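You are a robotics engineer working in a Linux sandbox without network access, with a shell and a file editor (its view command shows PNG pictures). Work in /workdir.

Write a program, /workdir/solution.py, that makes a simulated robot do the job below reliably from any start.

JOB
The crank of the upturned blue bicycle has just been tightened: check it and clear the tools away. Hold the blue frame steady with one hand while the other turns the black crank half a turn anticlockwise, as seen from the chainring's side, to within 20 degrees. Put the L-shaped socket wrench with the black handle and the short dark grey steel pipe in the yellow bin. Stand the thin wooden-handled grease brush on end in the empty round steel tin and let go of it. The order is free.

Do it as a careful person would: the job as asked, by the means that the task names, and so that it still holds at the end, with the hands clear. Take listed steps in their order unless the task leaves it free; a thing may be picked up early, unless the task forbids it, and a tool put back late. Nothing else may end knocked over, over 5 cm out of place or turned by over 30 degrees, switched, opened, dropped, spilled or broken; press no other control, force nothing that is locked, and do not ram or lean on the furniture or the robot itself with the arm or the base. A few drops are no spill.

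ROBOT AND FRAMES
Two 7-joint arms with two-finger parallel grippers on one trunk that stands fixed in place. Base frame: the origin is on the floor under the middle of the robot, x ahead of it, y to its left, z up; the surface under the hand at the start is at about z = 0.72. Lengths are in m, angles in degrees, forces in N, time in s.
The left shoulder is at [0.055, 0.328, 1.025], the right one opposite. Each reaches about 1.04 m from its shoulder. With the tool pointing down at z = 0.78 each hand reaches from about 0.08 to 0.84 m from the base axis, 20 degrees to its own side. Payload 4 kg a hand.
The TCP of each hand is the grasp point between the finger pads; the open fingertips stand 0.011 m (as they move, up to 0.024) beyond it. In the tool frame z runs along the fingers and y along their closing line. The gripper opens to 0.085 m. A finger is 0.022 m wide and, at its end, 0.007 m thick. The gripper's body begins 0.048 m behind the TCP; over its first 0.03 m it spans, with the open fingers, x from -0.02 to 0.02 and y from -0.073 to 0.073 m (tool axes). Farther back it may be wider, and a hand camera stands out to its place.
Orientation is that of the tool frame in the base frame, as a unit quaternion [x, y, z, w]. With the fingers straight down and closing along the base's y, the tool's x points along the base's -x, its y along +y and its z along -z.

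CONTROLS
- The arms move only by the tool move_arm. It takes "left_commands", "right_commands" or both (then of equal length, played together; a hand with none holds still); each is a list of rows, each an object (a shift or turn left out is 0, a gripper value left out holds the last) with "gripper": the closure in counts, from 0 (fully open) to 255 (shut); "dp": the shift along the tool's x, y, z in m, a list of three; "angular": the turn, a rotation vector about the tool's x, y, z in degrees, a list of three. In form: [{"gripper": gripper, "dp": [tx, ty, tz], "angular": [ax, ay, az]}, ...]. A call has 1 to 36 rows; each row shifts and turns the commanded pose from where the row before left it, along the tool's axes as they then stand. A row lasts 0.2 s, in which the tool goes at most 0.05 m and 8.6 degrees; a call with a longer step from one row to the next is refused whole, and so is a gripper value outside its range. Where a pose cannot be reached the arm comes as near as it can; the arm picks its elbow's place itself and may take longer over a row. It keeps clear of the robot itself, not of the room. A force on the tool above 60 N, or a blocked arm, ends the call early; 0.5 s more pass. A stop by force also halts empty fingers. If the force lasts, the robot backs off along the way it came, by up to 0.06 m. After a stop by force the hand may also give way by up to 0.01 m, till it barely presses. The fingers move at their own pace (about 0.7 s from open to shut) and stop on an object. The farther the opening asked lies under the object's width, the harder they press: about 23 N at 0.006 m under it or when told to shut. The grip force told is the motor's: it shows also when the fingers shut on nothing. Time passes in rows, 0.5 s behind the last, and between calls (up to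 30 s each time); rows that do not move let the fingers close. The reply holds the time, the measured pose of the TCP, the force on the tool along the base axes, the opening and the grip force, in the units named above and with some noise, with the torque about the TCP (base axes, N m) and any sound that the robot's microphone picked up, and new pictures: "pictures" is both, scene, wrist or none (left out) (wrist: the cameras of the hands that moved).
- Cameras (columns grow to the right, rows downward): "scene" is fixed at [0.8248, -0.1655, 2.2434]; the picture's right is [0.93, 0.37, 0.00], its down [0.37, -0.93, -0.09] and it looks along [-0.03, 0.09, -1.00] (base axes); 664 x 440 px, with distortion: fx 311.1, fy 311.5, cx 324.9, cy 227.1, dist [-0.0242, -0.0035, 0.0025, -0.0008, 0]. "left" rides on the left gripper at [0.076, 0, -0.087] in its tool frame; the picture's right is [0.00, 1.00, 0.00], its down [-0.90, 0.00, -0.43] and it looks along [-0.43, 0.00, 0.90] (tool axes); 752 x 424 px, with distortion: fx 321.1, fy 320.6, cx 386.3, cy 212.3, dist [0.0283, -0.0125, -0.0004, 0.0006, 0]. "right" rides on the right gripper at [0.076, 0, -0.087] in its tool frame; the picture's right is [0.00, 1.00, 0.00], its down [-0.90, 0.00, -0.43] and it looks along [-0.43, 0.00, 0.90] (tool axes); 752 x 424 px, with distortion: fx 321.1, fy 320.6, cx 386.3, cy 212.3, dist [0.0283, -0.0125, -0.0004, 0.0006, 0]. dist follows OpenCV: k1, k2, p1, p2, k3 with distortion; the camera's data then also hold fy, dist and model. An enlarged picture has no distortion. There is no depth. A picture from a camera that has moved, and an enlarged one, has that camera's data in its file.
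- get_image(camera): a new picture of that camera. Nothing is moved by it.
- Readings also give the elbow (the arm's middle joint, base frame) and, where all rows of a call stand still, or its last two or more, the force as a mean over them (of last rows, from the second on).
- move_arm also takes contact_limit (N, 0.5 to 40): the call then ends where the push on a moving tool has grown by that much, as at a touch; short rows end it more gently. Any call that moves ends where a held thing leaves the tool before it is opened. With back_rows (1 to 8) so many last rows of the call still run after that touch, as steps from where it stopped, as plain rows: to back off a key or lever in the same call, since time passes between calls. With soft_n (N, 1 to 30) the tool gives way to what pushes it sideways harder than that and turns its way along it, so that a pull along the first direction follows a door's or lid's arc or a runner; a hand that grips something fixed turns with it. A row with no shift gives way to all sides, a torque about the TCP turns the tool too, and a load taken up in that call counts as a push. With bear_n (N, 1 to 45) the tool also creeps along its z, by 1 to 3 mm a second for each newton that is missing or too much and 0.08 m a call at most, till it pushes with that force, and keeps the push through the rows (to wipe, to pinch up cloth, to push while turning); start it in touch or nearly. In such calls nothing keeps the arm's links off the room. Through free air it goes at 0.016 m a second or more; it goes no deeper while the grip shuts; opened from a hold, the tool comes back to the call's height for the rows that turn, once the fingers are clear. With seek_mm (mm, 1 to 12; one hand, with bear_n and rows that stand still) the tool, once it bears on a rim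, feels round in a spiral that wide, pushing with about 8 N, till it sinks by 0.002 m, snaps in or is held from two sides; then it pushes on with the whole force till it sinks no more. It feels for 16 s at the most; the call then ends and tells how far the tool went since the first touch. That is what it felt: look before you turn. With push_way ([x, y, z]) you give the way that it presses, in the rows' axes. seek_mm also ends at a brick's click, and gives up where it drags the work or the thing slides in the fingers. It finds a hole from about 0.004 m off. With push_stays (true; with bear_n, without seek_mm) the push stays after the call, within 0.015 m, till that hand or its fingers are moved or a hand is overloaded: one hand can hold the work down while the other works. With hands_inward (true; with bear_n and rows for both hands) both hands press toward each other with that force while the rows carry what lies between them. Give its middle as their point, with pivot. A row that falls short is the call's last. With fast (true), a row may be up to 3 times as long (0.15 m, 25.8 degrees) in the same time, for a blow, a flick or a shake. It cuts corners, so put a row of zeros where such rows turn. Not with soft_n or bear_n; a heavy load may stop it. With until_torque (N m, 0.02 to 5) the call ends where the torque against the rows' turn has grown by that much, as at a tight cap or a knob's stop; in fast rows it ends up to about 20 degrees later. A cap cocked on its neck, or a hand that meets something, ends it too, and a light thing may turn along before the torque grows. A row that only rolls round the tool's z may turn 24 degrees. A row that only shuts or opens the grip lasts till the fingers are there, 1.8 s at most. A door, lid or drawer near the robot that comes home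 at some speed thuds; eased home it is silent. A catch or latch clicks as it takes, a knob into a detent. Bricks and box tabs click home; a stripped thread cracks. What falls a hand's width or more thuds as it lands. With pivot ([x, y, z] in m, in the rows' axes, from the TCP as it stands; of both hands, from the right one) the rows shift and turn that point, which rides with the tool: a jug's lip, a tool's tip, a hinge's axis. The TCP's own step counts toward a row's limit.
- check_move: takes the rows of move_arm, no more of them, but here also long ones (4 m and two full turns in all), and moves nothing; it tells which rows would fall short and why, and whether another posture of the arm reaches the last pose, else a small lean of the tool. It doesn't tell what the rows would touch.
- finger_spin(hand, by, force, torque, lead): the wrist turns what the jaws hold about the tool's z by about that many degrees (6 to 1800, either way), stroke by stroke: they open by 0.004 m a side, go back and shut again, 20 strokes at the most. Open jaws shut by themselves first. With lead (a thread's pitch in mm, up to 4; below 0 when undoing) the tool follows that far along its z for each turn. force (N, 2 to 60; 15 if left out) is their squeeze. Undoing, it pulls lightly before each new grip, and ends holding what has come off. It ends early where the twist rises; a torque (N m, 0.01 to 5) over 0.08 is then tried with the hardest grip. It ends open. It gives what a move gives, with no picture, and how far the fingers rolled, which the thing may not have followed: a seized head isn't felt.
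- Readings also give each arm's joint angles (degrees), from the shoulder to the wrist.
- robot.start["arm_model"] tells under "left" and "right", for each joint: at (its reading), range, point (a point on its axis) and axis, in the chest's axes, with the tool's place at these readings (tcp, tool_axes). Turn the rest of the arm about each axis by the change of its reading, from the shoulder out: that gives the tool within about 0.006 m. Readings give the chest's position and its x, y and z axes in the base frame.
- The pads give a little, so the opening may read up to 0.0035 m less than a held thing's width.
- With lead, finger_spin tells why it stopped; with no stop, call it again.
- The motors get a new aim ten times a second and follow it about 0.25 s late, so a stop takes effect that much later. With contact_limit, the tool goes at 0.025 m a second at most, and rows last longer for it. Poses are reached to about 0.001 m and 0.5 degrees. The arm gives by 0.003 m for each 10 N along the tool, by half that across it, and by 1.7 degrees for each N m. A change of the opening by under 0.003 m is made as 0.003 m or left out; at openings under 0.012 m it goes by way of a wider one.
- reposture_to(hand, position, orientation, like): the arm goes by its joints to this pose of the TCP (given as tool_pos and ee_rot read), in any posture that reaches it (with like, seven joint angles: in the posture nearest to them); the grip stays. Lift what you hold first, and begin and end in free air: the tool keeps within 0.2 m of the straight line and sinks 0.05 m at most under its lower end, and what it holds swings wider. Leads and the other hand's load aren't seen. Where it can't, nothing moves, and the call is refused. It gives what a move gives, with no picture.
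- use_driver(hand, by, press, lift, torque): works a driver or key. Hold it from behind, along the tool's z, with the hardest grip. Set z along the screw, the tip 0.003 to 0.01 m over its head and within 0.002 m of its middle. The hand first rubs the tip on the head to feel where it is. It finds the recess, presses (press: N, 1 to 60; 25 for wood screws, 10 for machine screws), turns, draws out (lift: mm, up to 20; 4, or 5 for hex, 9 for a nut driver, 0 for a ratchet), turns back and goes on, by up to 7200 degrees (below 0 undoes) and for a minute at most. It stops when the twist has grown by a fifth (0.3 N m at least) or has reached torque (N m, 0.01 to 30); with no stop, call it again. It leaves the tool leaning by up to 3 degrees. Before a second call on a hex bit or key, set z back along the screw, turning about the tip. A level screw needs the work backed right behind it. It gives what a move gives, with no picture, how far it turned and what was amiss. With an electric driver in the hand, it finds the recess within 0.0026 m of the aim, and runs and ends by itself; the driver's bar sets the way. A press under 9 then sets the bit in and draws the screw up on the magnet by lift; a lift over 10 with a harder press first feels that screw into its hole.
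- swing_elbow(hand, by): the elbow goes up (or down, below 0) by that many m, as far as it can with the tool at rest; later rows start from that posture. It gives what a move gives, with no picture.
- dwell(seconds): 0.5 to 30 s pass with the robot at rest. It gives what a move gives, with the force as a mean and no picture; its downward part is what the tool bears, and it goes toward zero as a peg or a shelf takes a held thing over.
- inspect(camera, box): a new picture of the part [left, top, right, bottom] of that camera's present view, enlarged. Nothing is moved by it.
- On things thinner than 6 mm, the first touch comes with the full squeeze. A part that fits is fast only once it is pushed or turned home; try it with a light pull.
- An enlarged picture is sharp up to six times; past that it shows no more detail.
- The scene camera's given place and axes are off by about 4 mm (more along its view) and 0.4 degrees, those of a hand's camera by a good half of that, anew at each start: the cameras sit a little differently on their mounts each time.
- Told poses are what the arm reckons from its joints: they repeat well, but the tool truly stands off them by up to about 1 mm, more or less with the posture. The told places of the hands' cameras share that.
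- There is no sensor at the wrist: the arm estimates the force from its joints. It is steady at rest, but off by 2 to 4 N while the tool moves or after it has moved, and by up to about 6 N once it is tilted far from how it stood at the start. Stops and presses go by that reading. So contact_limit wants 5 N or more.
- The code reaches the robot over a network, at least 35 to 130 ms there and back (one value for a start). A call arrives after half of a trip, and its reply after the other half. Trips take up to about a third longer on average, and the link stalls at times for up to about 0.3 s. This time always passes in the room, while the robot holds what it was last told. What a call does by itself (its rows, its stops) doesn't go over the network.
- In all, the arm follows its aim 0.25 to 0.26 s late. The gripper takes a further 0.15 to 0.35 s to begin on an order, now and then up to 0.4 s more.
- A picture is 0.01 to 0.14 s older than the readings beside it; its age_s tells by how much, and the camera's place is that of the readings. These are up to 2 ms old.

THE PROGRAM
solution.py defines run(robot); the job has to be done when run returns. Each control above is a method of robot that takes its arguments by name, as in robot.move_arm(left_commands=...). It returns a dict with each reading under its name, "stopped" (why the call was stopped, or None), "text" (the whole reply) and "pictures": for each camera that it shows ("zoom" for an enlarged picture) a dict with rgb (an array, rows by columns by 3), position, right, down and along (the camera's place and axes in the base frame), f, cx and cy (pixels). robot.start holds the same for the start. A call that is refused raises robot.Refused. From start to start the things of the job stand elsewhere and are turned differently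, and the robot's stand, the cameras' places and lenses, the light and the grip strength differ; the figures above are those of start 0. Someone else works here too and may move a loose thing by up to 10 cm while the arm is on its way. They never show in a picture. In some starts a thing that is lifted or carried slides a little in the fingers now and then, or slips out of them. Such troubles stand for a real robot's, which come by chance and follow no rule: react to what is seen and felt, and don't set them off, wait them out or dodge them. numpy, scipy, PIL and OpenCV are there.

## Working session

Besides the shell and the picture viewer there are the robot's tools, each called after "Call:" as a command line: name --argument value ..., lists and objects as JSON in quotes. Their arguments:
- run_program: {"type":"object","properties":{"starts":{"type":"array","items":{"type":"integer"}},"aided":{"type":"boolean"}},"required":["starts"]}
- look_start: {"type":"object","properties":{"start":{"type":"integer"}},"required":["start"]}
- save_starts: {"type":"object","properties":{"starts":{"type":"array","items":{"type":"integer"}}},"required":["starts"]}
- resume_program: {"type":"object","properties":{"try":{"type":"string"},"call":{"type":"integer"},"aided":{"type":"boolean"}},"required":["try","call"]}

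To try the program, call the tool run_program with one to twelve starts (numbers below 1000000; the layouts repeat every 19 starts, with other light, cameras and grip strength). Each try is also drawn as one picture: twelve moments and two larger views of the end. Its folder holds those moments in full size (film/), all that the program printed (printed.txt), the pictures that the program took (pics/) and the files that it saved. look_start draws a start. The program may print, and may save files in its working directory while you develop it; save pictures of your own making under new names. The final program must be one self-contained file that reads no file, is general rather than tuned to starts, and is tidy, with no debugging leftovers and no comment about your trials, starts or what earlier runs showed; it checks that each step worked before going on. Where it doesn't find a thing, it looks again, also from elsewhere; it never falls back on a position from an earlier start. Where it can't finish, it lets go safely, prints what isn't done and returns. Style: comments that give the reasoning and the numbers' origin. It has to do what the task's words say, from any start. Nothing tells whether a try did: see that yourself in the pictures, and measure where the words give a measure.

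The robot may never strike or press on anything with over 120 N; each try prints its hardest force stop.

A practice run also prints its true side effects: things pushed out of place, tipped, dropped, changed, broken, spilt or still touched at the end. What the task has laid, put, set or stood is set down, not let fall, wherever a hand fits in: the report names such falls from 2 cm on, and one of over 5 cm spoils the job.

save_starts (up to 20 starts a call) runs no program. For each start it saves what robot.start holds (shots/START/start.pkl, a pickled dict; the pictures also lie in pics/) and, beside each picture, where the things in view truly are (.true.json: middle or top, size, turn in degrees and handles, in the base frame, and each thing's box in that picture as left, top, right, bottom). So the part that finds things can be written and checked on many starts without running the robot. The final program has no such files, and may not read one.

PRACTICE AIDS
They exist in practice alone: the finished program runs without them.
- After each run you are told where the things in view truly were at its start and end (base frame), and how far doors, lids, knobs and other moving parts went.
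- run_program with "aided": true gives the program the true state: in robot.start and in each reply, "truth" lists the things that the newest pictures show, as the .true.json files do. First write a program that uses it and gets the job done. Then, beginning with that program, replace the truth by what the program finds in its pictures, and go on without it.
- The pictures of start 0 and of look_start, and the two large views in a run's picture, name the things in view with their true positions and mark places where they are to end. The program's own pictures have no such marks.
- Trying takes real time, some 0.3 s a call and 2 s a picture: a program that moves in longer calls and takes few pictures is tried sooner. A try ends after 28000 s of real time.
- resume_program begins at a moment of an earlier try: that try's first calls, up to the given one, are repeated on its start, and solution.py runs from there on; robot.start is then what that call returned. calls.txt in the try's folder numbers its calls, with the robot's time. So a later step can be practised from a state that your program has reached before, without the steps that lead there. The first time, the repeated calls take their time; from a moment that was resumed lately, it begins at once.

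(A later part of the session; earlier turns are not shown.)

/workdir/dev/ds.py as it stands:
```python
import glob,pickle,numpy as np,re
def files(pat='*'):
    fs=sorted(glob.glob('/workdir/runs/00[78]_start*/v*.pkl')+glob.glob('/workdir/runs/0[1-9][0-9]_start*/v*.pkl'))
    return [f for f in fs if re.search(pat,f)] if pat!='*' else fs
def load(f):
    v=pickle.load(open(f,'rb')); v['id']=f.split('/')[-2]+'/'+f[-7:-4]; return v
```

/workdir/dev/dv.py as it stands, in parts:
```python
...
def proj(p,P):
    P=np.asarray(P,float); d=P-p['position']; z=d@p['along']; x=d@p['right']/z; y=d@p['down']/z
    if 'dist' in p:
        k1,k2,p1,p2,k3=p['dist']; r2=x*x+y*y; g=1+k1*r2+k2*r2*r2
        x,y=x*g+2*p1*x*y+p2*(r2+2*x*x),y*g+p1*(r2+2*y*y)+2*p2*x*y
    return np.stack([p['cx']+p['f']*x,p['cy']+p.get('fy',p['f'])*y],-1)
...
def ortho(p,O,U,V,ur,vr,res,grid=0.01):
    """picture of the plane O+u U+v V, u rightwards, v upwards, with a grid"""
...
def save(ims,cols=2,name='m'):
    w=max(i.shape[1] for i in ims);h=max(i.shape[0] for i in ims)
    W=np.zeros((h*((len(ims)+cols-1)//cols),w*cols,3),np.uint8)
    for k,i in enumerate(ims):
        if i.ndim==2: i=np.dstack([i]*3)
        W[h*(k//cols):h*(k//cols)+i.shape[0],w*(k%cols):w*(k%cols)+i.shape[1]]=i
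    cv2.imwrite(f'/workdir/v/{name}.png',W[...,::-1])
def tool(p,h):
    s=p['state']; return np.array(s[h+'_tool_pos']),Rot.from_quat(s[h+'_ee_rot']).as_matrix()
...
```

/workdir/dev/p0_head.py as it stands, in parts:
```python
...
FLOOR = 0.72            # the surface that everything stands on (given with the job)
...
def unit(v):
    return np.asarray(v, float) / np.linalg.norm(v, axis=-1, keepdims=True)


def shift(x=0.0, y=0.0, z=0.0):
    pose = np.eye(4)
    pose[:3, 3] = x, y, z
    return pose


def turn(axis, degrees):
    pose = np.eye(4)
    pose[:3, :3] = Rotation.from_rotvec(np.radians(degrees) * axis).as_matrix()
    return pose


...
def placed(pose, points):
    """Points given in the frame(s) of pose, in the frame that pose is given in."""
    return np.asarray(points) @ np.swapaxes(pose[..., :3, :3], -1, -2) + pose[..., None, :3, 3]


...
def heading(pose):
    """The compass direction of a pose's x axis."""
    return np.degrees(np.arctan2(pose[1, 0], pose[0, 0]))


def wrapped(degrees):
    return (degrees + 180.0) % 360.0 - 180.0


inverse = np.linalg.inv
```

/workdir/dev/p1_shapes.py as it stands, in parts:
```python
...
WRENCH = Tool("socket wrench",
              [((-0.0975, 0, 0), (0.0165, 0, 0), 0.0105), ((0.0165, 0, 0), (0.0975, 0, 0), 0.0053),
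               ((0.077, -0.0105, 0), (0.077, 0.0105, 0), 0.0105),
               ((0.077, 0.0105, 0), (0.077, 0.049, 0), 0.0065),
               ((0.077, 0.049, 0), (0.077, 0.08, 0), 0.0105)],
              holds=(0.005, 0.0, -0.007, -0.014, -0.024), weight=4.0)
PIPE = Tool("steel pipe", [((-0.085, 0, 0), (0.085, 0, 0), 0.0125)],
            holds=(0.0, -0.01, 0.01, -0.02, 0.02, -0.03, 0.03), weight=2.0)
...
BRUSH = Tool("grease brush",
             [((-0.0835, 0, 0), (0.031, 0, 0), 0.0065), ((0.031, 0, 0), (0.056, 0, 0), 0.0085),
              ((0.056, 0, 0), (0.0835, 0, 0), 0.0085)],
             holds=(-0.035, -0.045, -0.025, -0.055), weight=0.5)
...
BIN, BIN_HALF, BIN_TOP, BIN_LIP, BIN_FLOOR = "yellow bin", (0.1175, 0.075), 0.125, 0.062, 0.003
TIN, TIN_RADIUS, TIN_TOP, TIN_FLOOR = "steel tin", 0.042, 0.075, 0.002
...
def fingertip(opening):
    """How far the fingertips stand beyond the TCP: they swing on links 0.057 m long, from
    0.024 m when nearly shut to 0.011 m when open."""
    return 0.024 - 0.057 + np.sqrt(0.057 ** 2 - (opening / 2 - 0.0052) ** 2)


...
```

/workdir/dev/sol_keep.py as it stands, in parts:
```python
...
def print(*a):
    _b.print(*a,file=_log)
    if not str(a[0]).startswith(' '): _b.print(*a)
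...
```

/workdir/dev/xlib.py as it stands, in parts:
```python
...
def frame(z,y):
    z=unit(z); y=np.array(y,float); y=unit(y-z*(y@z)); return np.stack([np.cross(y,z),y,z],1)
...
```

View /workdir/v/m.png

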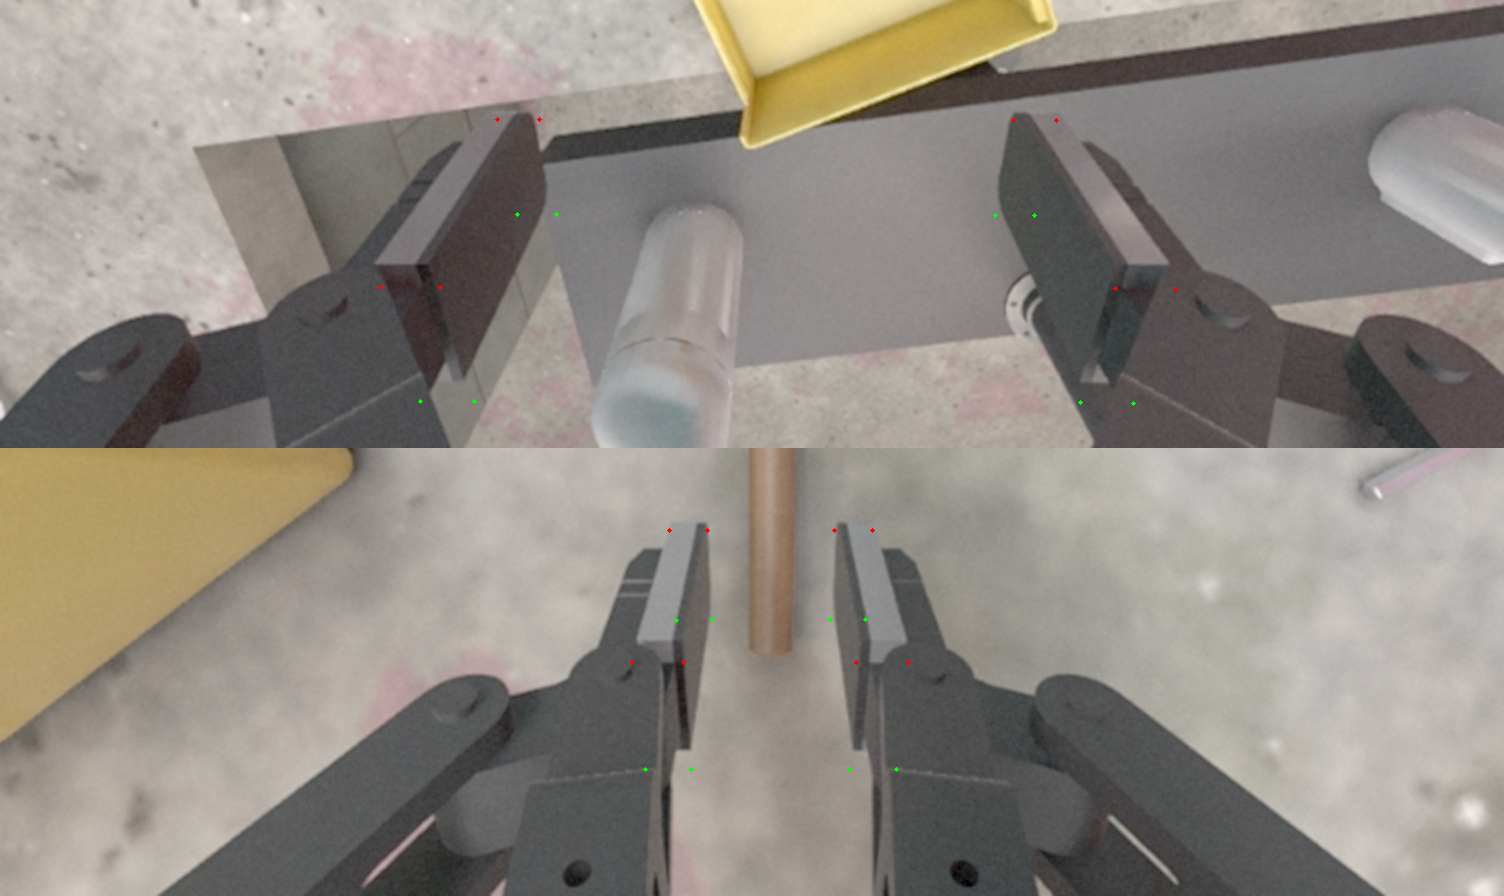

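```bash
cd /workdir/dev; cat > p3_eyes.py <<'E'


# ---------------------------------------------------------------- seeing
# Everything is found in one way: a sketch of the thing is laid into the picture, and shifted
# until its lines lie on the picture's edges. Edges outlast sun, shade and colour casts.

def spot(point, axis=Z, side=0.0, front=0.0):
    """A point of a sketch. It stands off a bar's axis by side across the line of sight and by
    front along it, which gives the outline of a round bar from wherever it is seen."""
    return [*point, *axis, side, front]


def line(points, side=0.0):
    """Probes for an edge along these points: pairs of spots that show its direction."""
    axes = unit(np.gradient(np.array(points, float), axis=0))
    return [(spot(p, axis, side), spot(p + 0.001 * axis, axis, side)) for p, axis in zip(points, axes)]


def along(a, b, spacing=0.008):
    """Points on the way from a to b that keep off its ends."""
    count = max(2, round(np.linalg.norm(np.subtract(b, a)) / spacing))
    return np.linspace(a, b, 2 * count + 1)[1::2]


def circle(centre, radius, u=X, v=Y, count=36):
    angles = np.linspace(0, 2 * np.pi, count, endpoint=False)[:, None]
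    return centre + radius * (np.cos(angles) * u + np.sin(angles) * v)


def sides(a, b, radius, spacing=0.008):
    return line(along(a, b, spacing), radius) + line(along(a, b, spacing), -radius)


def end(a, b, radius):
    """Probes for the edge across the end b of a bar."""
    axis = unit(np.subtract(b, a))
    return [(spot(b, axis, share * radius, 0.93 * radius), spot(b, axis, share * radius + 0.001, 0.93 * radius))
            for share in (-0.4, 0, 0.4)]


def flanks(a, b, radius, spacing=0.016):
    """Probes that compare a bar with what lies to its left and right."""
    axis = unit(np.subtract(b, a))
    return [(spot(p, axis, way * radius / 2), spot(p, axis, way * (radius + 0.005)))
            for p in along(a, b, spacing) for way in (1, -1)]


# What a probe asks for: an edge, yellow, or that its first spot be darker, warmer (more red than
# blue) or bluer than its second.
EDGE, YELLOW, DARKER, WARMER, BLUER = 0, 2, 3, 4, 5


class Sketch:
    """How a thing looks: parts of (weight, kind, probes), in the thing's own frame."""

    def __init__(self, *parts):
        self.probes = np.array([probe for _, _, probes in parts for probe in probes])
        self.kinds = np.array([kind for _, kind, probes in parts for _ in probes])
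        self.weights = np.array([weight / len(probes) for weight, _, probes in parts for _ in probes])
        self.weights /= self.weights[self.weights > 0].sum()

    def spots(self, poses, eye):
        """Where the probes' spots are, for a batch of poses seen from eye."""
        flat = self.probes.reshape(-1, 8)
        points, axes = placed(poses, flat[:, :3]), flat[:, 3:6] @ poses[:, :3, :3].transpose(0, 2, 1)
        side = unit(np.cross(axes, points - eye))
        # Of the two halves of a bar's end, the one that sticks out farther makes the outline.
        front = np.cross(axes, side) * np.sign(((points - eye) * axes).sum(-1, keepdims=True))
        return points + flat[:, 6:7] * side + flat[:, 7:] * front


def features(rgb):
    """Six maps of a picture: two for edges, then one for each colour that a probe can ask for.

    An edge is kept as a vector of twice its angle, so that it does not matter which side is the
    brighter. It is scaled by the strongest edge close by, or by the floor's grain where there is none.
    """
    rgb = cv2.GaussianBlur(rgb.astype(np.float32), (0, 0), 0.8)
    log = np.log(rgb + 25)
    gx, gy = (cv2.Sobel(log, -1, *order, scale=1 / 8) for order in ((1, 0), (0, 1)))
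    scale = cv2.dilate((gx * gx + gy * gy).sum(-1), np.ones((3, 3), np.uint8)) + 3 * GRAIN ** 2
    red, green, blue = np.moveaxis(log, -1, 0)
    return np.dstack([(gy * gy - gx * gx).sum(-1) / scale, -2 * (gx * gy).sum(-1) / scale,
                      np.clip((np.minimum(red, green) - blue - 0.2) / 0.15, -1, 1),
                      -green / 0.25, (red - blue) / 0.15, (2 * blue - red - green) / 0.3])

GRAIN = 0.03


class View:
    """One picture, with the place that it was taken from."""

    def __init__(self, picture, offset=np.zeros(3)):
        self.picture = picture
        self.eye = picture["position"] + offset
        self.axes = np.column_stack([picture[axis] for axis in ("right", "down", "along")])
        self.free = np.ones(picture["rgb"].shape[:2], np.float32)
        self.free[[0, 1, -2, -1]] = self.free[:, [0, 1, -2, -1]] = 0
        self.maps = {0: features(picture["rgb"])}

    def project(self, points):
        """The pixels of points in the base frame; what is not before the lens goes far outside."""
        camera = self.picture
        x, y, z = np.moveaxis((points - self.eye) @ self.axes, -1, 0)
        ahead = z > 0.5 * np.hypot(x, y)
        x, y = np.where(ahead, x, 0) / z, np.where(ahead, y, 0) / z
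        k1, k2, p1, p2, k3 = camera.get("dist", np.zeros(5))
        r2 = x * x + y * y
        gain = 1 + r2 * (k1 + r2 * (k2 + r2 * k3))
        u = camera["cx"] + camera["f"] * (x * gain + 2 * p1 * x * y + p2 * (r2 + 2 * x * x))
        v = camera["cy"] + camera.get("fy", camera["f"]) * (y * gain + 2 * p2 * x * y + p1 * (r2 + 2 * y * y))
        return np.stack([np.where(ahead, u, -1000), v], -1).astype(np.float32)

    def cover(self, points):
        """Leave out the part of the picture that a convex body with these corners hides."""
        pixels = self.project(np.array(points))
        hull = cv2.convexHull(pixels[pixels[:, 0] > -1000].round().astype(np.int32))
        cv2.fillConvexPoly(self.free, hull, 0)

    def cover_hand(self, hand, opening):
        """Each finger is a pad with a knuckle behind it, and links that spread from there."""
        half, tip = opening / 2, fingertip(opening)
        for way in (1, -1):
            pad = itertools.product((-0.013, 0.013), (half - 0.002, half + 0.016), (tip + 0.002, -0.045))
            links = [*itertools.product((-0.015, 0.018), (half - 0.002, half + 0.04), (tip - 0.038,)),
                     *itertools.product((-0.015, 0.018), (0.009, 0.075), (-0.07,))]
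            for corners in (pad, links):
                self.cover(placed(hand, np.array(list(corners)) * (1, way, 1)))

    def cover_tool(self, tool, pose):
        for a, b, radius in tool.bars:
            box = (radius + 0.002) * np.array(list(itertools.product((-0.9, 0.9), repeat=3)))
            self.cover(placed(pose, np.vstack([a + box, b + box])))

    def read(self, image, points):
        return cv2.remap(image, self.project(points), None, cv2.INTER_LINEAR)

    def match(self, sketch, poses, reach=0.0):
        """For each pose: how well the sketch fits (1 at best), and the share of it that is in view.
        With a reach (m), edges that far off count too."""
        spots = sketch.spots(poses, self.eye)
        pixels = self.project(spots)
        spread = reach * self.picture["f"] / np.linalg.norm(poses[0, :3, 3] - self.eye)
        blur = 2 ** round(np.log2(spread / 2)) if spread > 1.5 else 0
        if blur not in self.maps:
            self.maps[blur] = cv2.GaussianBlur(self.maps[0], (0, 0), blur)
            self.maps[blur][..., :2] *= np.hypot(1, blur / 1.5)     # blur thins an edge by that much
        values = cv2.remap(self.maps[blur], pixels, None, cv2.INTER_LINEAR)
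        free = cv2.remap(self.free, pixels, None, cv2.INTER_LINEAR)
        first, second, seen = values[:, ::2], values[:, 1::2], free[:, ::2] * free[:, 1::2]
        dx, dy = np.moveaxis(pixels[:, 1::2] - pixels[:, ::2], -1, 0)
        edge = (first[..., 0] * (dx * dx - dy * dy) + first[..., 1] * 2 * dx * dy) / (dx * dx + dy * dy + 1e-9)
        index = np.arange(len(sketch.kinds)), sketch.kinds
        marks = np.select([sketch.kinds == EDGE, sketch.kinds == YELLOW], [edge, first[..., YELLOW]],
                          np.tanh((first - second)[:, index[0], index[1]]))
        self.marks = marks; self.seen = seen
        return (marks * seen) @ sketch.weights, seen @ np.maximum(sketch.weights, 0)

    def from_above(self, xs, ys, height):
        """The picture as a map of the level plane at this height, and where that map is good: in
        view, and seen at no more than 55 degrees from overhead."""
        points = np.stack([*np.meshgrid(xs, ys), np.full((len(ys), len(xs)), height)], -1)
        steep = unit(self.eye - points)[..., 2] > np.cos(np.radians(55))
        return self.read(self.picture["rgb"], points), steep & (self.read(self.free, points) > 0.99)


def fit(views, sketch, poses, steps, halvings=5):
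    """Shift and turn each of the poses, in its own frame and by ever smaller steps (x, y, z, and
    degrees about them), to where the sketch fits the views best. The worse half drops out after
    each round. Returns the best pose, how well the part in view fits, and that part's share."""
    poses = np.array(poses)
    ways = np.array(list(itertools.product(*[(0, -step, step) if step else (0,) for step in steps])))
    for level in range(halvings):
        moves = np.tile(np.eye(4), (len(ways), 1, 1))
        moves[:, :3, 3] = ways[:, :3] / 2 ** level
        moves[:, :3, :3] = Rotation.from_rotvec(ways[:, 3:] / 2 ** level, degrees=True).as_matrix()
        reach = max(steps[:3]) / 2 ** level if level < halvings - 1 else 0
        for _ in range(6):
            trials = poses[:, None] @ moves
            scores, shares = np.mean([view.match(sketch, trials.reshape(-1, 4, 4), reach)
                                      for view in views], axis=0).reshape(2, len(poses), -1)
            index = np.arange(len(poses)), scores.argmax(1)
            poses = trials[index]
            if not index[1].any():
                break
        order = np.argsort(-scores[index])[:max(len(poses) // 2, 3)]
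        poses, scores, shares = poses[order], scores[index][order], shares[index][order]
    return poses[0], scores[0] / max(shares[0], 0.01), shares[0]


def guesses(view, sketch, origin, level, yaws, count=16):
    """The likeliest poses of a thing on the floor, whose frame is origin high. The part of its
    sketch that lies level high in that frame is slid over a map of that plane, at each yaw."""
    cell, half = 0.0025, 60
    xs, ys = np.arange(0.05, 1.25, cell), np.arange(-0.85, 0.85, cell)
    rgb, good = view.from_above(xs, ys, origin + level)
    if not good.any():
        return []
    left, top, width, height = cv2.boundingRect(good.astype(np.uint8))
    part = np.s_[top:top + height, left:left + width]
    maps = cv2.GaussianBlur(features(rgb[part])[..., :3] * good[part][..., None], (0, 0), 1.0)
    maps = cv2.copyMakeBorder(maps, half, half, half, half, cv2.BORDER_CONSTANT)
    used = (np.abs(sketch.probes[:, 0, 2] - level) < 0.01) & (sketch.kinds <= YELLOW)
    found = []
    for yaw in yaws:
        spots = sketch.spots(turn(Z, yaw)[None], 100 * Z)[0].reshape(-1, 2, 3)[used]
        dx, dy = unit(spots[:, 1, :2] - spots[:, 0, :2]).T
        wanted = np.where(sketch.kinds[used, None] == EDGE, np.column_stack([dx * dx - dy * dy, 2 * dx * dy, 0 * dx]), Z)
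        score = np.zeros((height, width), np.float32)
        for (u, v), weights in zip((spots[:, 0, :2] / cell).round().astype(int) + half,
                                   wanted * sketch.weights[used, None]):
            score += cv2.transform(maps[v:v + height, u:u + width], weights[None])
        peaks = np.flatnonzero((score == cv2.dilate(score, np.ones((13, 13), np.uint8))) & (score > 0))
        found += [(score.flat[k], xs[left + k % width], ys[top + k // width], yaw)
                  for k in peaks[np.argsort(-score.flat[peaks])[:count]]]
    best = []
    for _, x, y, yaw in sorted(found, reverse=True):
        if all(np.hypot(x - a, y - b) > 0.015 or abs(wrapped(yaw - c)) > 12 for a, b, c in best):
            best.append((x, y, yaw))
            if len(best) == count:
                break
    return [shift(x, y, origin) @ turn(Z, yaw) for x, y, yaw in best]


def sketch_wrench():
    handle, shaft, _, shank, socket = WRENCH.bars
    free_shaft = (shaft[0], (0.066, 0, 0), shaft[2])
    return Sketch((3, EDGE, sides(*handle)), (1.5, EDGE, sides(*free_shaft)),
                  (1.2, EDGE, sides(*shank)), (0.8, EDGE, sides(*socket)),
                  (0.6, EDGE, end(handle[1], handle[0], handle[2])), (0.4, EDGE, end(*socket)),
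                  (1.5, DARKER, flanks(*handle) + flanks(*free_shaft)))


def sketch_pipe():
    (a, b, radius), = PIPE.bars
    # Sides that go on beyond the ends belong to something longer, such as a hammer's handle.
    beyond = [probe for way in (1, -1) for probe in sides(way * 0.093 * X, way * 0.117 * X, radius)]
    return Sketch((5, EDGE, sides(a, b, radius)), (2, EDGE, end(a, b, radius) + end(b, a, radius)),
                  (1.5, DARKER, flanks(a, b, radius)), (-2, EDGE, beyond))


def sketch_brush():
    handle, ferrule, bristles = BRUSH.bars
    # The bare metal of the ferrule, between wood and reddish bristles, tells which end is which.
    band = [(spot(x * X), spot(0.0435 * X)) for x in (0.018, 0.069)]
    return Sketch((3, EDGE, sides(*handle)), (1.5, EDGE, sides(ferrule[0], bristles[1], 0.0075)),
                  (1, EDGE, end(handle[1], handle[0], handle[2]) + end(*bristles)),
                  (2, WARMER, flanks(*handle)), (1.5, WARMER, band))


def sketch_bin():
    (x, y), top = np.subtract(BIN_HALF, 0.002), BIN_TOP
    rim = [((x, y, top), (-x, y, top)), ((-x, y, top), (-x, -y, top)), ((-x, -y, top), (x, -y, top))]
    front = [((x, -y, BIN_LIP), (x, y, BIN_LIP))]
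    # Just inside the rim and the lip it is yellow, from wherever one looks in.
    inside = [(np.multiply(a, (0.93, 0.89, 0.96)), np.multiply(b, (0.93, 0.89, 0.96))) for a, b in rim + front]
    edges, lip, yellow = ([probe for a, b in lines for probe in line(along(a, b, 0.015))]
                          for lines in (rim, front, inside))
    return Sketch((4, EDGE, edges), (1, EDGE, lip), (2, YELLOW, yellow))


def sketch_tin():
    return Sketch((3, EDGE, line(circle(TIN_TOP * Z, TIN_RADIUS - 0.0005))),
                  (1, EDGE, line(circle(TIN_FLOOR * Z, TIN_RADIUS - 0.001))))


SKETCHES = {WRENCH: sketch_wrench(), PIPE: sketch_pipe(), BRUSH: sketch_brush(),
            BIN: sketch_bin(), TIN: sketch_tin()}


def best_on_floor(thing, view):
    sketch = SKETCHES[thing]
    origin = FLOOR + (thing.radius if isinstance(thing, Tool) else 0)
    level, turns = {BIN: (BIN_TOP, 360), TIN: (TIN_TOP, 1), PIPE: (0, 180)}.get(thing, (0, 360))
    poses = guesses(view, sketch, origin, level, range(0, turns, 5))
    if not poses: return np.eye(4), 0, 0
    return fit([view], sketch, poses, (0.004, 0.004, 0, 0, 0, 0 if thing == TIN else 3))
E
cat > ev.py <<'E'
import sys,time,pickle
exec(''.join(open('/workdir/dev/'+f).read() for f in ('p0_head.py','p1_shapes.py','p3_eyes.py')))
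import ds
from dv import save
cv2.setNumThreads(1)
NAMES={WRENCH:'socket wrench',PIPE:'steel pipe',BRUSH:'grease brush',BIN:'spares bin',TIN:'open tin'}
BY={v:k for k,v in NAMES.items()}
def true_pose(thing,v):
    t=v['truth'].get(NAMES[thing])
    if not t: return None
    def P(z): return shift(*t['centre'][:2],z)@turn(Z,t['yaw'])
    if isinstance(thing,Tool) and t['foot_top_z'][1]>0.7205+2*thing.radius+0.002: return 'up'
    if thing is WRENCH: return P(FLOOR+0.0105)@turn(Z,180)@shift(0,-0.0345)
    if thing is PIPE: return P(FLOOR+0.0125)
    if thing is BRUSH: return P(FLOOR+0.0065)
    if thing==BIN: return P(FLOOR)@turn(Z,-90)
    return shift(*t['centre'][:2],FLOOR)
def mkview(v,held=True,offset=np.zeros(3)):
    w=View(v['pic'],v['hand'][:3,:3]@offset); w.cover_hand(v['hand'],v['opening'])
    if v['held'] and held: w.cover_tool(BY[v['held']],v['hand']@v['hold'])
    return w
def err(thing,T,P):
    d=inverse(T)@P; a=wrapped(heading(d))
    if thing is PIPE: a=(a+90)%180-90
    return d[0,3]*1000,d[1,3]*1000,a
def draw(w,sketch,P,im=None,col=(0,255,0)):
    if im is None: im=(w.picture['rgb']*(0.5+0.5*w.free[...,None])).astype(np.uint8)
    u=w.project(sketch.spots(P[None],w.eye))[0,::2]
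    for (x,y),k in zip(u,sketch.kinds):
        if k==EDGE and abs(x)<2000 and abs(y)<2000: cv2.circle(im,(int(round(x)),int(round(y))),1,col,-1)
    return im
E
python3 - <<'E'
from ev import *
ims=[]
for r,s,n in ((15,36,10),(15,81,9),(15,36,18),(15,36,20),(15,36,36),(15,95,8)):
    v=ds.load(f'/workdir/runs/{r:03d}_start{s}/v{n:03d}.pkl'); w=mkview(v); im=None
    for th in NAMES:
        t0=time.time(); P,sc,sh=best_on_floor(th,w); T=true_pose(th,v)
        print(v['id'],th,round(sc,2),round(sh,2),np.round(err(th,T,P),1) if isinstance(T,np.ndarray) else T,'%.2fs'%(time.time()-t0))
        im=draw(w,SKETCHES[th],P,im,(0,255,0) if sc>0.5 else (255,0,0))
    ims.append(im)
save(ims,2)
E
```

```text
015_start36/010 socket wrench 0.74 1.0 [ 2.3 -2.3  0.6] 0.38s
015_start36/010 steel pipe 0.47 1.0 [ -1.1 -12.8  -3.4] 0.23s
015_start36/010 grease brush 0.64 1.0 [-0.8  3.2 -0.2] 0.28s
015_start36/010 yellow bin 0.55 0.33 [-170.8  134.3   88.9] 0.30s
015_start36/010 steel tin 0.46 1.0 [ 3.8 -2.   0. ] 0.07s
015_start81/009 socket wrench 0.36 1.0 [-407.5  159.7 -165.7] 0.40s
015_start81/009 steel pipe 0.66 0.88 [640.4 -84.4  66.8] 0.25s
015_start81/009 grease brush 0.71 1.0 [2.7 3.3 0.7] 0.31s
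015_start81/009 yellow bin 0.74 0.46 [ -11.4 -101.6   -0.4] 0.42s
015_start81/009 steel tin 0.55 1.0 [3.3 3.7 0. ] 0.06s
015_start36/018 socket wrench 0.56 0.98 [ 2.3 -1.9  0.6] 0.21s
015_start36/018 steel pipe 0.41 0.98 [ 27.9 -40.6 -11.9] 0.16s
015_start36/018 grease brush 0.42 0.74 [-425.3   88.2 -159.6] 0.18s
015_start36/018 yellow bin 0.45 0.06 [-528.   187.7 -127.8] 0.18s
015_start36/018 steel tin 0.13 0.83 [265.  -84.3   0. ] 0.06s
015_start36/020 socket wrench 0.32 0.83 up 0.23s
015_start36/020 steel pipe 0.31 0.99 [  89.2 -722.1  -48.2] 0.18s
015_start36/020 grease brush 0.35 0.98 [ -26.  -583.9  -27.8] 0.21s
015_start36/020 yellow bin 0.69 0.38 [ 77.2  -2.5 179.9] 0.21s
015_start36/020 steel tin 0.13 1.0 [-48. 647.   0.] 0.05s
015_start36/036 socket wrench 0.36 0.85 up 0.29s
015_start36/036 steel pipe 0.45 0.79 up 0.20s
015_start36/036 grease brush 0.5 0.94 up 0.22s
015_start36/036 yellow bin 0.18 0.56 [-176.1  252.3  115.7] 0.25s
015_start36/036 steel tin 0.58 0.68 [ 3.3 -1.8  0. ] 0.07s
015_start95/008 socket wrench 0.44 1.0 [-592.7   13.4   75.7] 0.40s
015_start95/008 steel pipe 0.66 0.88 [ 365.8 -734.6   66.4] 0.25s
015_start95/008 grease brush 0.67 0.96 [ 6.7 -4.5 -0.6] 0.30s
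015_start95/008 yellow bin 0.72 0.95 [ 3.4 -3.1  0.1] 0.38s
015_start95/008 steel tin 0.26 1.0 [-307.   111.2    0. ] 0.06s
```

View /workdir/v/m.png

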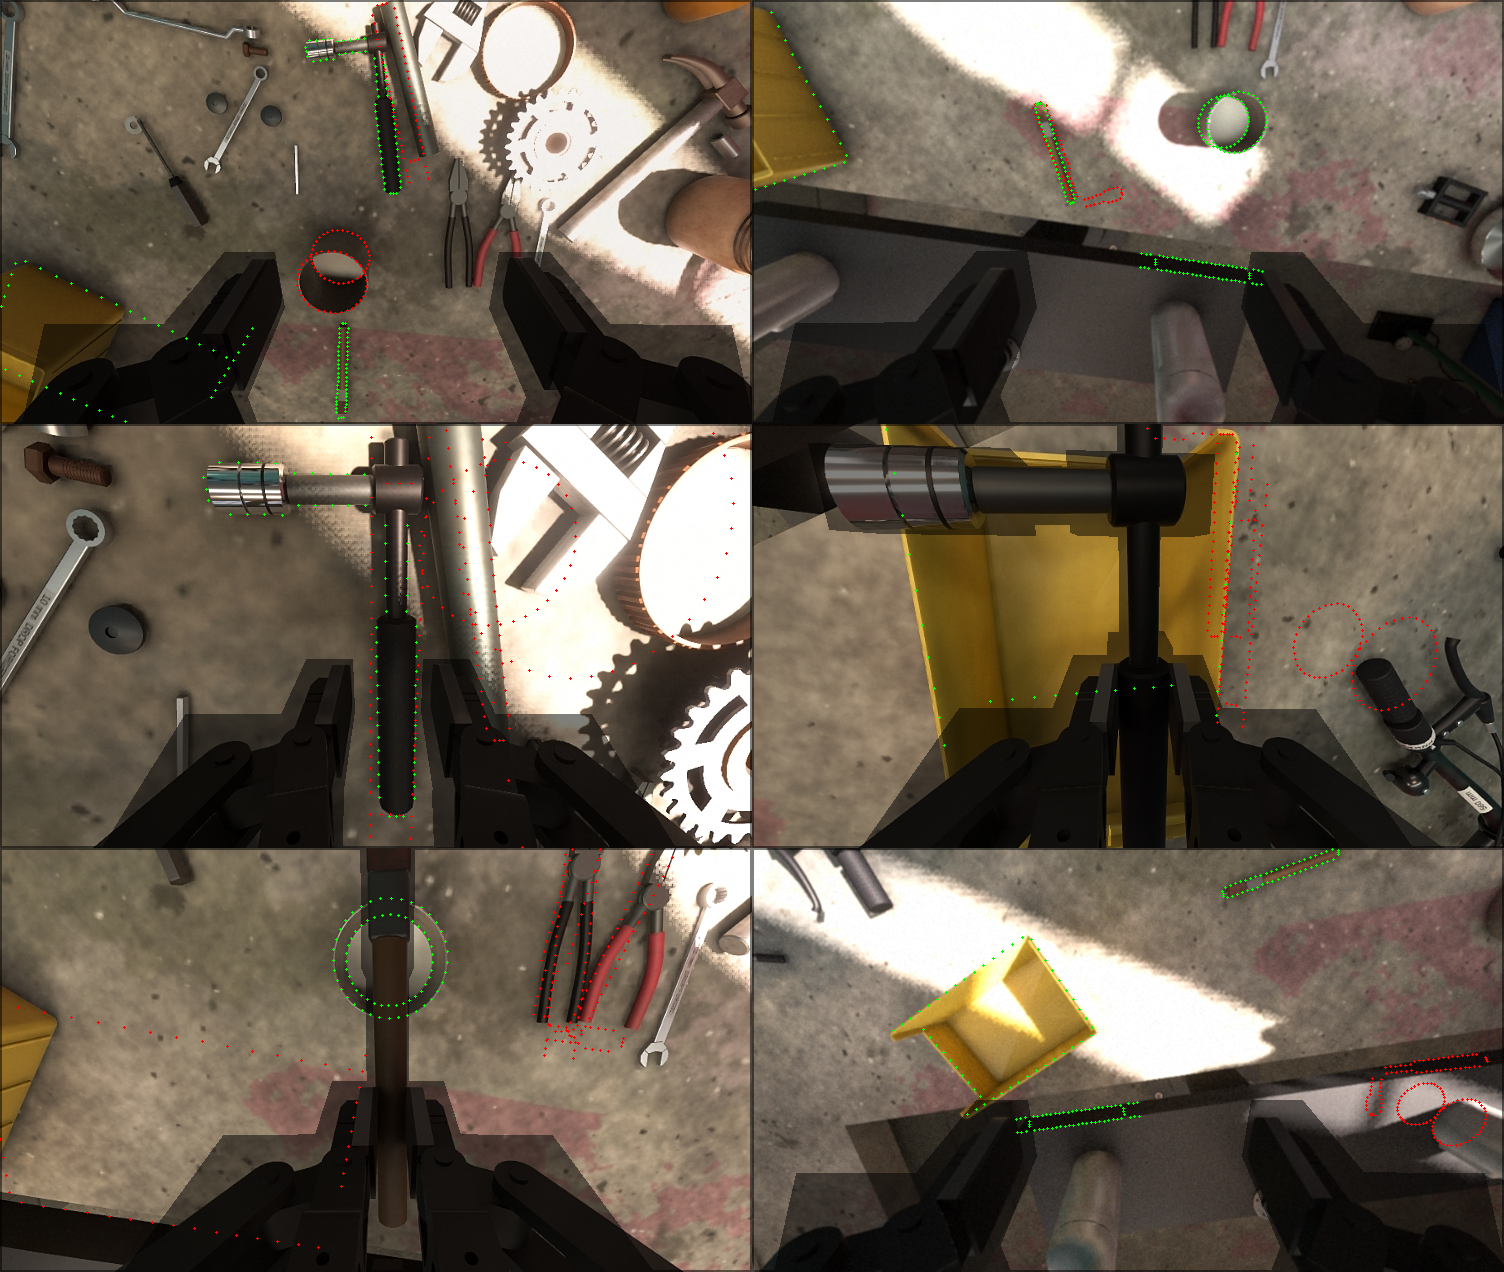

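```bash
cd /workdir/dev; cat > cal.py <<'E'
from ev import *
def pads(inner,outer,back,tip):
    def L(a,b): return [pr for w in (1,-1) for pr in line(along(np.multiply(a,(1,w,1)),np.multiply(b,(1,w,1)),0.003))]
    x=0.011
    return Sketch((2,EDGE,L((x,inner,back),(x,inner,tip))),(2,EDGE,L((x,outer,back),(x,outer,tip))),
      (1.5,EDGE,L((x,inner,back),(x,outer,back))),(1,EDGE,L((x,inner,tip),(x,outer,tip))))
def start(s,side):
    S=pickle.load(open(f'/workdir/shots/{s}/start.pkl','rb'))
    H=shift(*S[side+'_tool_pos']); H[:3,:3]=Rotation.from_quat(S[side+'_ee_rot']).as_matrix()
    return S['pictures'][side],H,S[side+'_opening']
if __name__=='__main__':
  for g in ((0.0441,0.05,-0.0235,0.011),):
    sk=pads(*g); out=[];ims=[]
    for s in range(40):
        for side in ('left','right'):
            p,H,o=start(s,side); w=View(p)
            P,sc,sh=fit([w],sk,[H@shift(*d) for d in itertools.product((-0.003,0,0.003),repeat=3)],(0.001,0.001,0.001,0,0,0),4)
            out.append([*(inverse(H)@P)[:3,3]*1000,sc])
            if s<4: ims.append(cv2.resize(draw(w,sk,P,(255*(p['rgb']/255)**0.6).astype(np.uint8))[245:360,170:600],None,fx=1.8,fy=1.8))
    out=np.array(out); print(g,out.mean(0).round(2),out.std(0).round(2),out[:,3].min()); print(out[:12].round(1))
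  save(ims,2)
E
python3 cal.py
```

```text
(0.0441, 0.05, -0.0235, 0.011) [-0.5   0.01 -2.18  0.56] [1.82 1.77 2.82 0.06] 0.3875613722589034
[[-2.4  0.4 -3.6  0.6]
 [-0.1 -4.1 -0.1  0.6]
 [ 0.   1.9 -3.1  0.6]
 [-2.1  0.5 -2.   0.6]
 [-0.1 -2.9 -0.   0.5]
 [ 1.1  3.5 -1.9  0.6]
 [ 3.3 -0.7 -7.8  0.6]
 [ 0.5  0.6 -0.8  0.6]
 [ 0.   0.4 -3.2  0.6]
 [-0.8 -1.5  0.4  0.5]
 [-2.1 -1.5 -2.4  0.6]
 [-2.6  0.3 -7.   0.6]]
```

View /workdir/v/m.png

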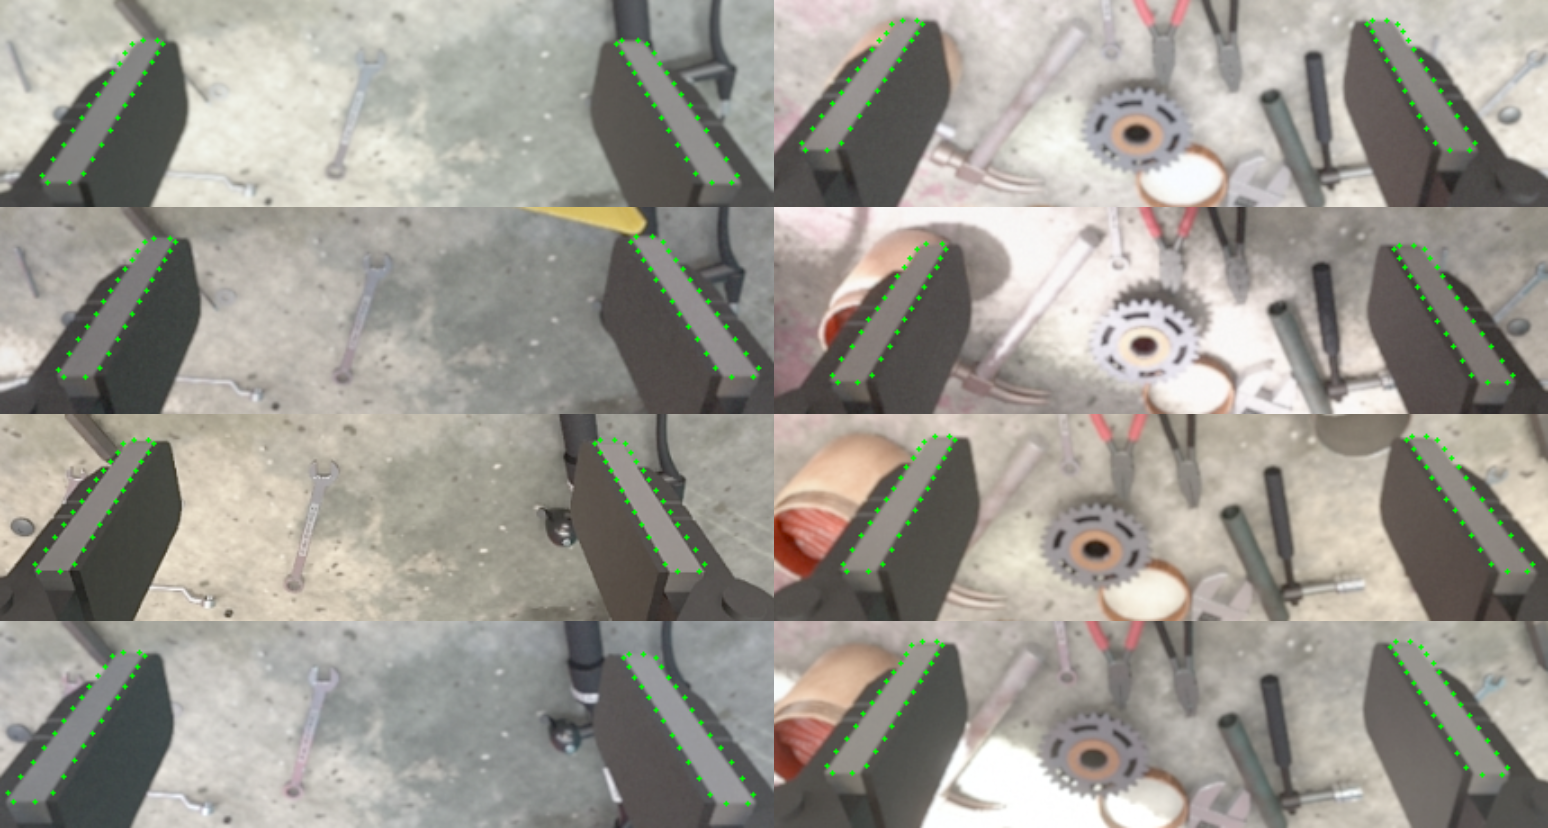

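```bash
cd /workdir/dev; cat > cal2.py <<'E'
from cal import *
data=[]
for s in range(99):
    for side in ('left','right'):
        p,H,o=start(s,side); p=dict(p); data.append((p,H))
def L(a,b): return [pr for w in (1,-1) for pr in line(along(np.multiply(a,(1,w,1)),np.multiply(b,(1,w,1)),0.003))]
def parts(g):
    x=0.011; inner,outer,back,tip,face=g
    return [(2,EDGE,L((x,inner,back),(x,inner,tip))),(2,EDGE,L((x,outer,back),(x,outer,tip))),
      (1.5,EDGE,L((x,inner,back),(x,outer,back))),(1,EDGE,L((x,inner,tip),(x,outer,tip))),(2,EDGE,L((-x,face,back+0.004),(-x,face,tip-0.004)))]
g=np.array([0.0448,0.051,-0.0245,0.0105,0.0427])
for it in range(3):
    sk=Sketch(*parts(g)); out=[]; prof=np.zeros((5,13))
    for p,H in data[it%2::2] if it<2 else data:
        w=View(p)
        P,sc,sh=fit([w],sk,[H@shift(*d) for d in itertools.product((-0.003,0.003),repeat=3)],(0.002,0.002,0.002,0,0,0),5)
        out.append([*(inverse(H)@P)[:3,3]*1000,sc])
        if it<2 and len(out)%3==0:
          for k in range(5):
            for j,d in enumerate(np.linspace(-0.0015,0.0015,13)):
                gg=g.copy(); gg[k]+=d; prof[k,j]+=w.match(Sketch(parts(gg)[k]),P[None])[0][0]
    out=np.array(out); print(g,out.mean(0).round(2),out.std(0).round(2),np.sort(out[:,3])[:3].round(2))
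    if it<2: g=g+np.linspace(-0.0015,0.0015,13)[prof.argmax(1)]; print((prof.max(1)/33).round(2))
E
python3 cal2.py
```

```text
[ 0.0448  0.051  -0.0245  0.0105  0.0427] [-1.63 -0.27 -0.41  0.4 ] [2.   1.81 2.72 0.03] [0.32 0.33 0.33]
[0.55 0.47 0.66 0.43 0.42]
[ 0.04505  0.0505  -0.0245   0.0105   0.0437 ] [-1.41 -0.2  -0.52  0.72] [1.55 1.69 2.68 0.04] [0.59 0.6  0.63]
[0.82 0.74 0.66 0.5  0.74]
[ 0.04505  0.0505  -0.0245   0.0105   0.0437 ] [-1.42 -0.22 -0.56  0.72] [1.79 1.68 2.68 0.04] [0.59 0.59 0.6 ]
```

```bash
cd /workdir/dev; cat >> p3_eyes.py <<'E'


def sketch_pads():
    """The open fingertips: the grey plate on the camera's side of each, and its pad's far edge."""
    corners = [(0.011, 0.044, -0.0264), (0.011, 0.044, 0.008), (0.011, 0.0493, 0.008), (0.011, 0.0493, -0.0264)]
    edges = [*zip(corners, corners[1:] + corners[:1]), ((-0.0105, 0.0427, -0.022), (-0.0105, 0.0427, 0.004))]
    return Sketch(*[(1, EDGE, line(along(a, b, 0.003) * (1, way, 1))) for a, b in edges for way in (1, -1)])


def camera_offset(picture, hand):
    """A hand's camera sits some 3 mm off its told place. The open fingertips in its picture
    show by how much, in the tool's axes."""
    near = [hand @ shift(*corner) for corner in itertools.product((-0.003, 0.003), repeat=3)]
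    pose, score, _ = fit([View(picture)], sketch_pads(), near, (0.002, 0.002, 0.002, 0, 0, 0))
    return -(inverse(hand) @ pose)[:3, 3] if score > 0.45 else np.zeros(3)
E
cat > cal3.py <<'E'
from cal import *
O={}
for s in range(99):
    for side in ('left','right'):
        p,H,o=start(s,side); O[s,side]=camera_offset(p,H)
a=np.array(list(O.values()))*1000; print(a.mean(0).round(2),a.std(0).round(2),(np.abs(a).sum(1)==0).sum(),np.abs(a).max(0))
pickle.dump(O,open('/workdir/dev/offs.pkl','wb'))
E
python3 cal3.py
cat >> ev.py <<'E'
OFFS=pickle.load(open('/workdir/dev/offs.pkl','rb'))
def off(v): return OFFS[int(v['id'].split('start')[1].split('/')[0]),v['side']]
def cview(v,held=True): return mkview(v,held,off(v))
def pmap(f,xs):
    import multiprocessing as mp
    with mp.Pool(2) as p: return p.map(f,xs,chunksize=4)
E
cat > e5.py <<'E'
from ev import *
import collections
def one(f):
    v=ds.load(f); out=[]
    if not (v['tag'].startswith('look_down') or v['tag'].startswith('watch')): return out
    w=cview(v); w0=mkview(v)
    for th in NAMES:
        T=true_pose(th,v)
        if not isinstance(T,np.ndarray): continue
        sk=SKETCHES[th]
        if w.match(sk,T[None])[1][0]<(0.3 if th==BIN and v['tag']=='watch<carry' else 0.85): continue
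        st=(0.004,0.004,0,0,0,0 if th==TIN else 3)
        if unit(w.eye-T[:3,3])[2]<0.65: continue
        P,sc,sh=fit([w],sk,[T],st); P0,_,_=fit([w0],sk,[T],st)
        out.append((str(th),v['tag'].split('<')[0]+('C' if 'carry' in v['tag'] else ''),v['id'],sc,sh,*err(th,T,P),*err(th,T,P0),np.linalg.norm(w.eye-T[:3,3])))
    return out
R=sum(pmap(one,ds.files()),[]); pickle.dump(R,open('/tmp/e5.pkl','wb'))
G=collections.defaultdict(list)
for r in R: G[r[:2]].append(r)
for k,rs in sorted(G.items()):
    a=np.array([r[3:] for r in rs]); o=np.argsort(a[:,0])
    print(k,len(rs),'score',np.percentile(a[:,0],[0,5,50]).round(2),'mean',a[:,2:5].mean(0).round(1),'sd',a[:,2:5].std(0).round(1),'uncal',a[:,5:8].std(0).round(1),'max',np.abs(a[:,2:5]).max(0).round(1),[rs[i][2] for i in o[:2]])
E
time OMP_NUM_THREADS=1 python3 e5.py
```

```text
[-0.11  0.22  0.17] [1.75 1.65 2.63] 0 [4.75  4.625 8.125]
('grease brush', 'look_down') 94 score [0.6  0.63 0.7 ] mean [-0.3 -0.4  0.1] sd [3.3 2.  0.9] uncal [3.4 2.7 0.9] max [10.8  5.3  2.1] ['015_start81/010', '015_start81/015']
('grease brush', 'watch') 62 score [0.66 0.7  0.74] mean [-1.1  0.3  0.1] sd [2.2 1.2 0.5] uncal [2.6 2.  0.6] max [6.5 3.  1.3] ['015_start48/032', '010_start17/028']
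('grease brush', 'watchC') 4 score [0.64 0.64 0.66] mean [-1.3 -1.2  0.9] sd [1.8 1.3 0.2] uncal [1.2 2.2 0.4] max [4.  3.  1.1] ['010_start13/013', '015_start51/021']
('socket wrench', 'look_down') 12 score [0.5  0.53 0.7 ] mean [0.8 1.8 0.1] sd [2.1 2.4 1.1] uncal [2.7 3.  0.2] max [3.5 9.  3.4] ['015_start54/010', '015_start76/010']
('socket wrench', 'watch') 63 score [0.47 0.55 0.65] mean [1.5 0.8 0.4] sd [2.3 1.4 0.4] uncal [2.7 2.3 0.7] max [8. 7. 3.] ['015_start76/018', '008_start10/010']
('steel pipe', 'look_down') 11 score [0.37 0.39 0.56] mean [-0.6 -2.3 -1.2] sd [1.5 3.7 3. ] uncal [2.1 3.4 3.2] max [ 2.4 11.7  7.7] ['015_start54/010', '015_start75/010']
('steel pipe', 'watch') 89 score [0.25 0.33 0.51] mean [-0.7 -1.4 -0.3] sd [1.5 3.1 1.9] uncal [2.6 4.  1.7] max [ 5.9 12.6  7.1] ['015_start76/025', '008_start7/017']
('steel tin', 'look_down') 108 score [0.37 0.4  0.48] mean [0.7 0.9 0. ] sd [1.8 1.6 0. ] uncal [2.2 2.2 0. ] max [4.7 5.  0. ] ['008_start10/043', '015_start81/041']
('steel tin', 'watch') 7 score [0.44 0.44 0.52] mean [-0.1 -0.3  0. ] sd [0.9 0.9 0. ] uncal [2.3 2.2 0. ] max [2.  1.5 0. ] ['007_start8/012', '008_start9/023']
('steel tin', 'watchC') 4 score [0.5  0.5  0.51] mean [-1.1  2.1  0. ] sd [1.6 0.3 0. ] uncal [1.3 3.5 0. ] max [3.  2.3 0. ] ['015_start88/021', '010_start12/020']
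('yellow bin', 'look_down') 41 score [0.51 0.67 0.76] mean [-1.4 -0.6  0. ] sd [2.6 2.9 0.4] uncal [2.9 2.8 0.4] max [5.3 5.5 0.9] ['007_start6/039', '015_start88/011']
('yellow bin', 'watchC') 43 score [0.46 0.53 0.76] mean [ 0.7 -0.2 -0. ] sd [6.4 1.2 0.5] uncal [5.8 2.1 0.6] max [19.3  2.7  1.3] ['015_start88/021', '015_start51/021']
real	0m24.115s
user	0m41.731s
sys	0m5.379s
```

```bash
cd /workdir/dev; cat > e6.py <<'E'
from ev import *
import dv
R=pickle.load(open('/tmp/e5.pkl','rb'))
rs=[r for r in R if r[0]=='steel pipe']
rs.sort(key=lambda r:-abs(r[6])-10*(0.5-r[3]))
ims=[]
for r in rs[:26]:
    v=ds.load('/workdir/runs/'+r[2].replace('/','/v')+'.pkl'); w=cview(v); T=true_pose(PIPE,v)
    p=dict(v['pic']); p['position']=w.eye
    im=dv.ortho(p,T[:3,3],-T[:3,1],T[:3,0],(-0.03,0.03),(-0.11,0.11),0.0005,0)
    im=(255*(im/255)**0.75).astype(np.uint8)
    for u in (35,85): im[::8,u]=(0,255,0)
    cv2.putText(im,r[2][9:],(2,12),0,0.4,(255,0,255),1); cv2.putText(im,'%.2f %.0f'%(r[3],r[6]),(2,432),0,0.4,(255,0,255),1)
    ims.append(im)
save(ims,13)
E
python3 e6.py
```

```text
(no output)
```

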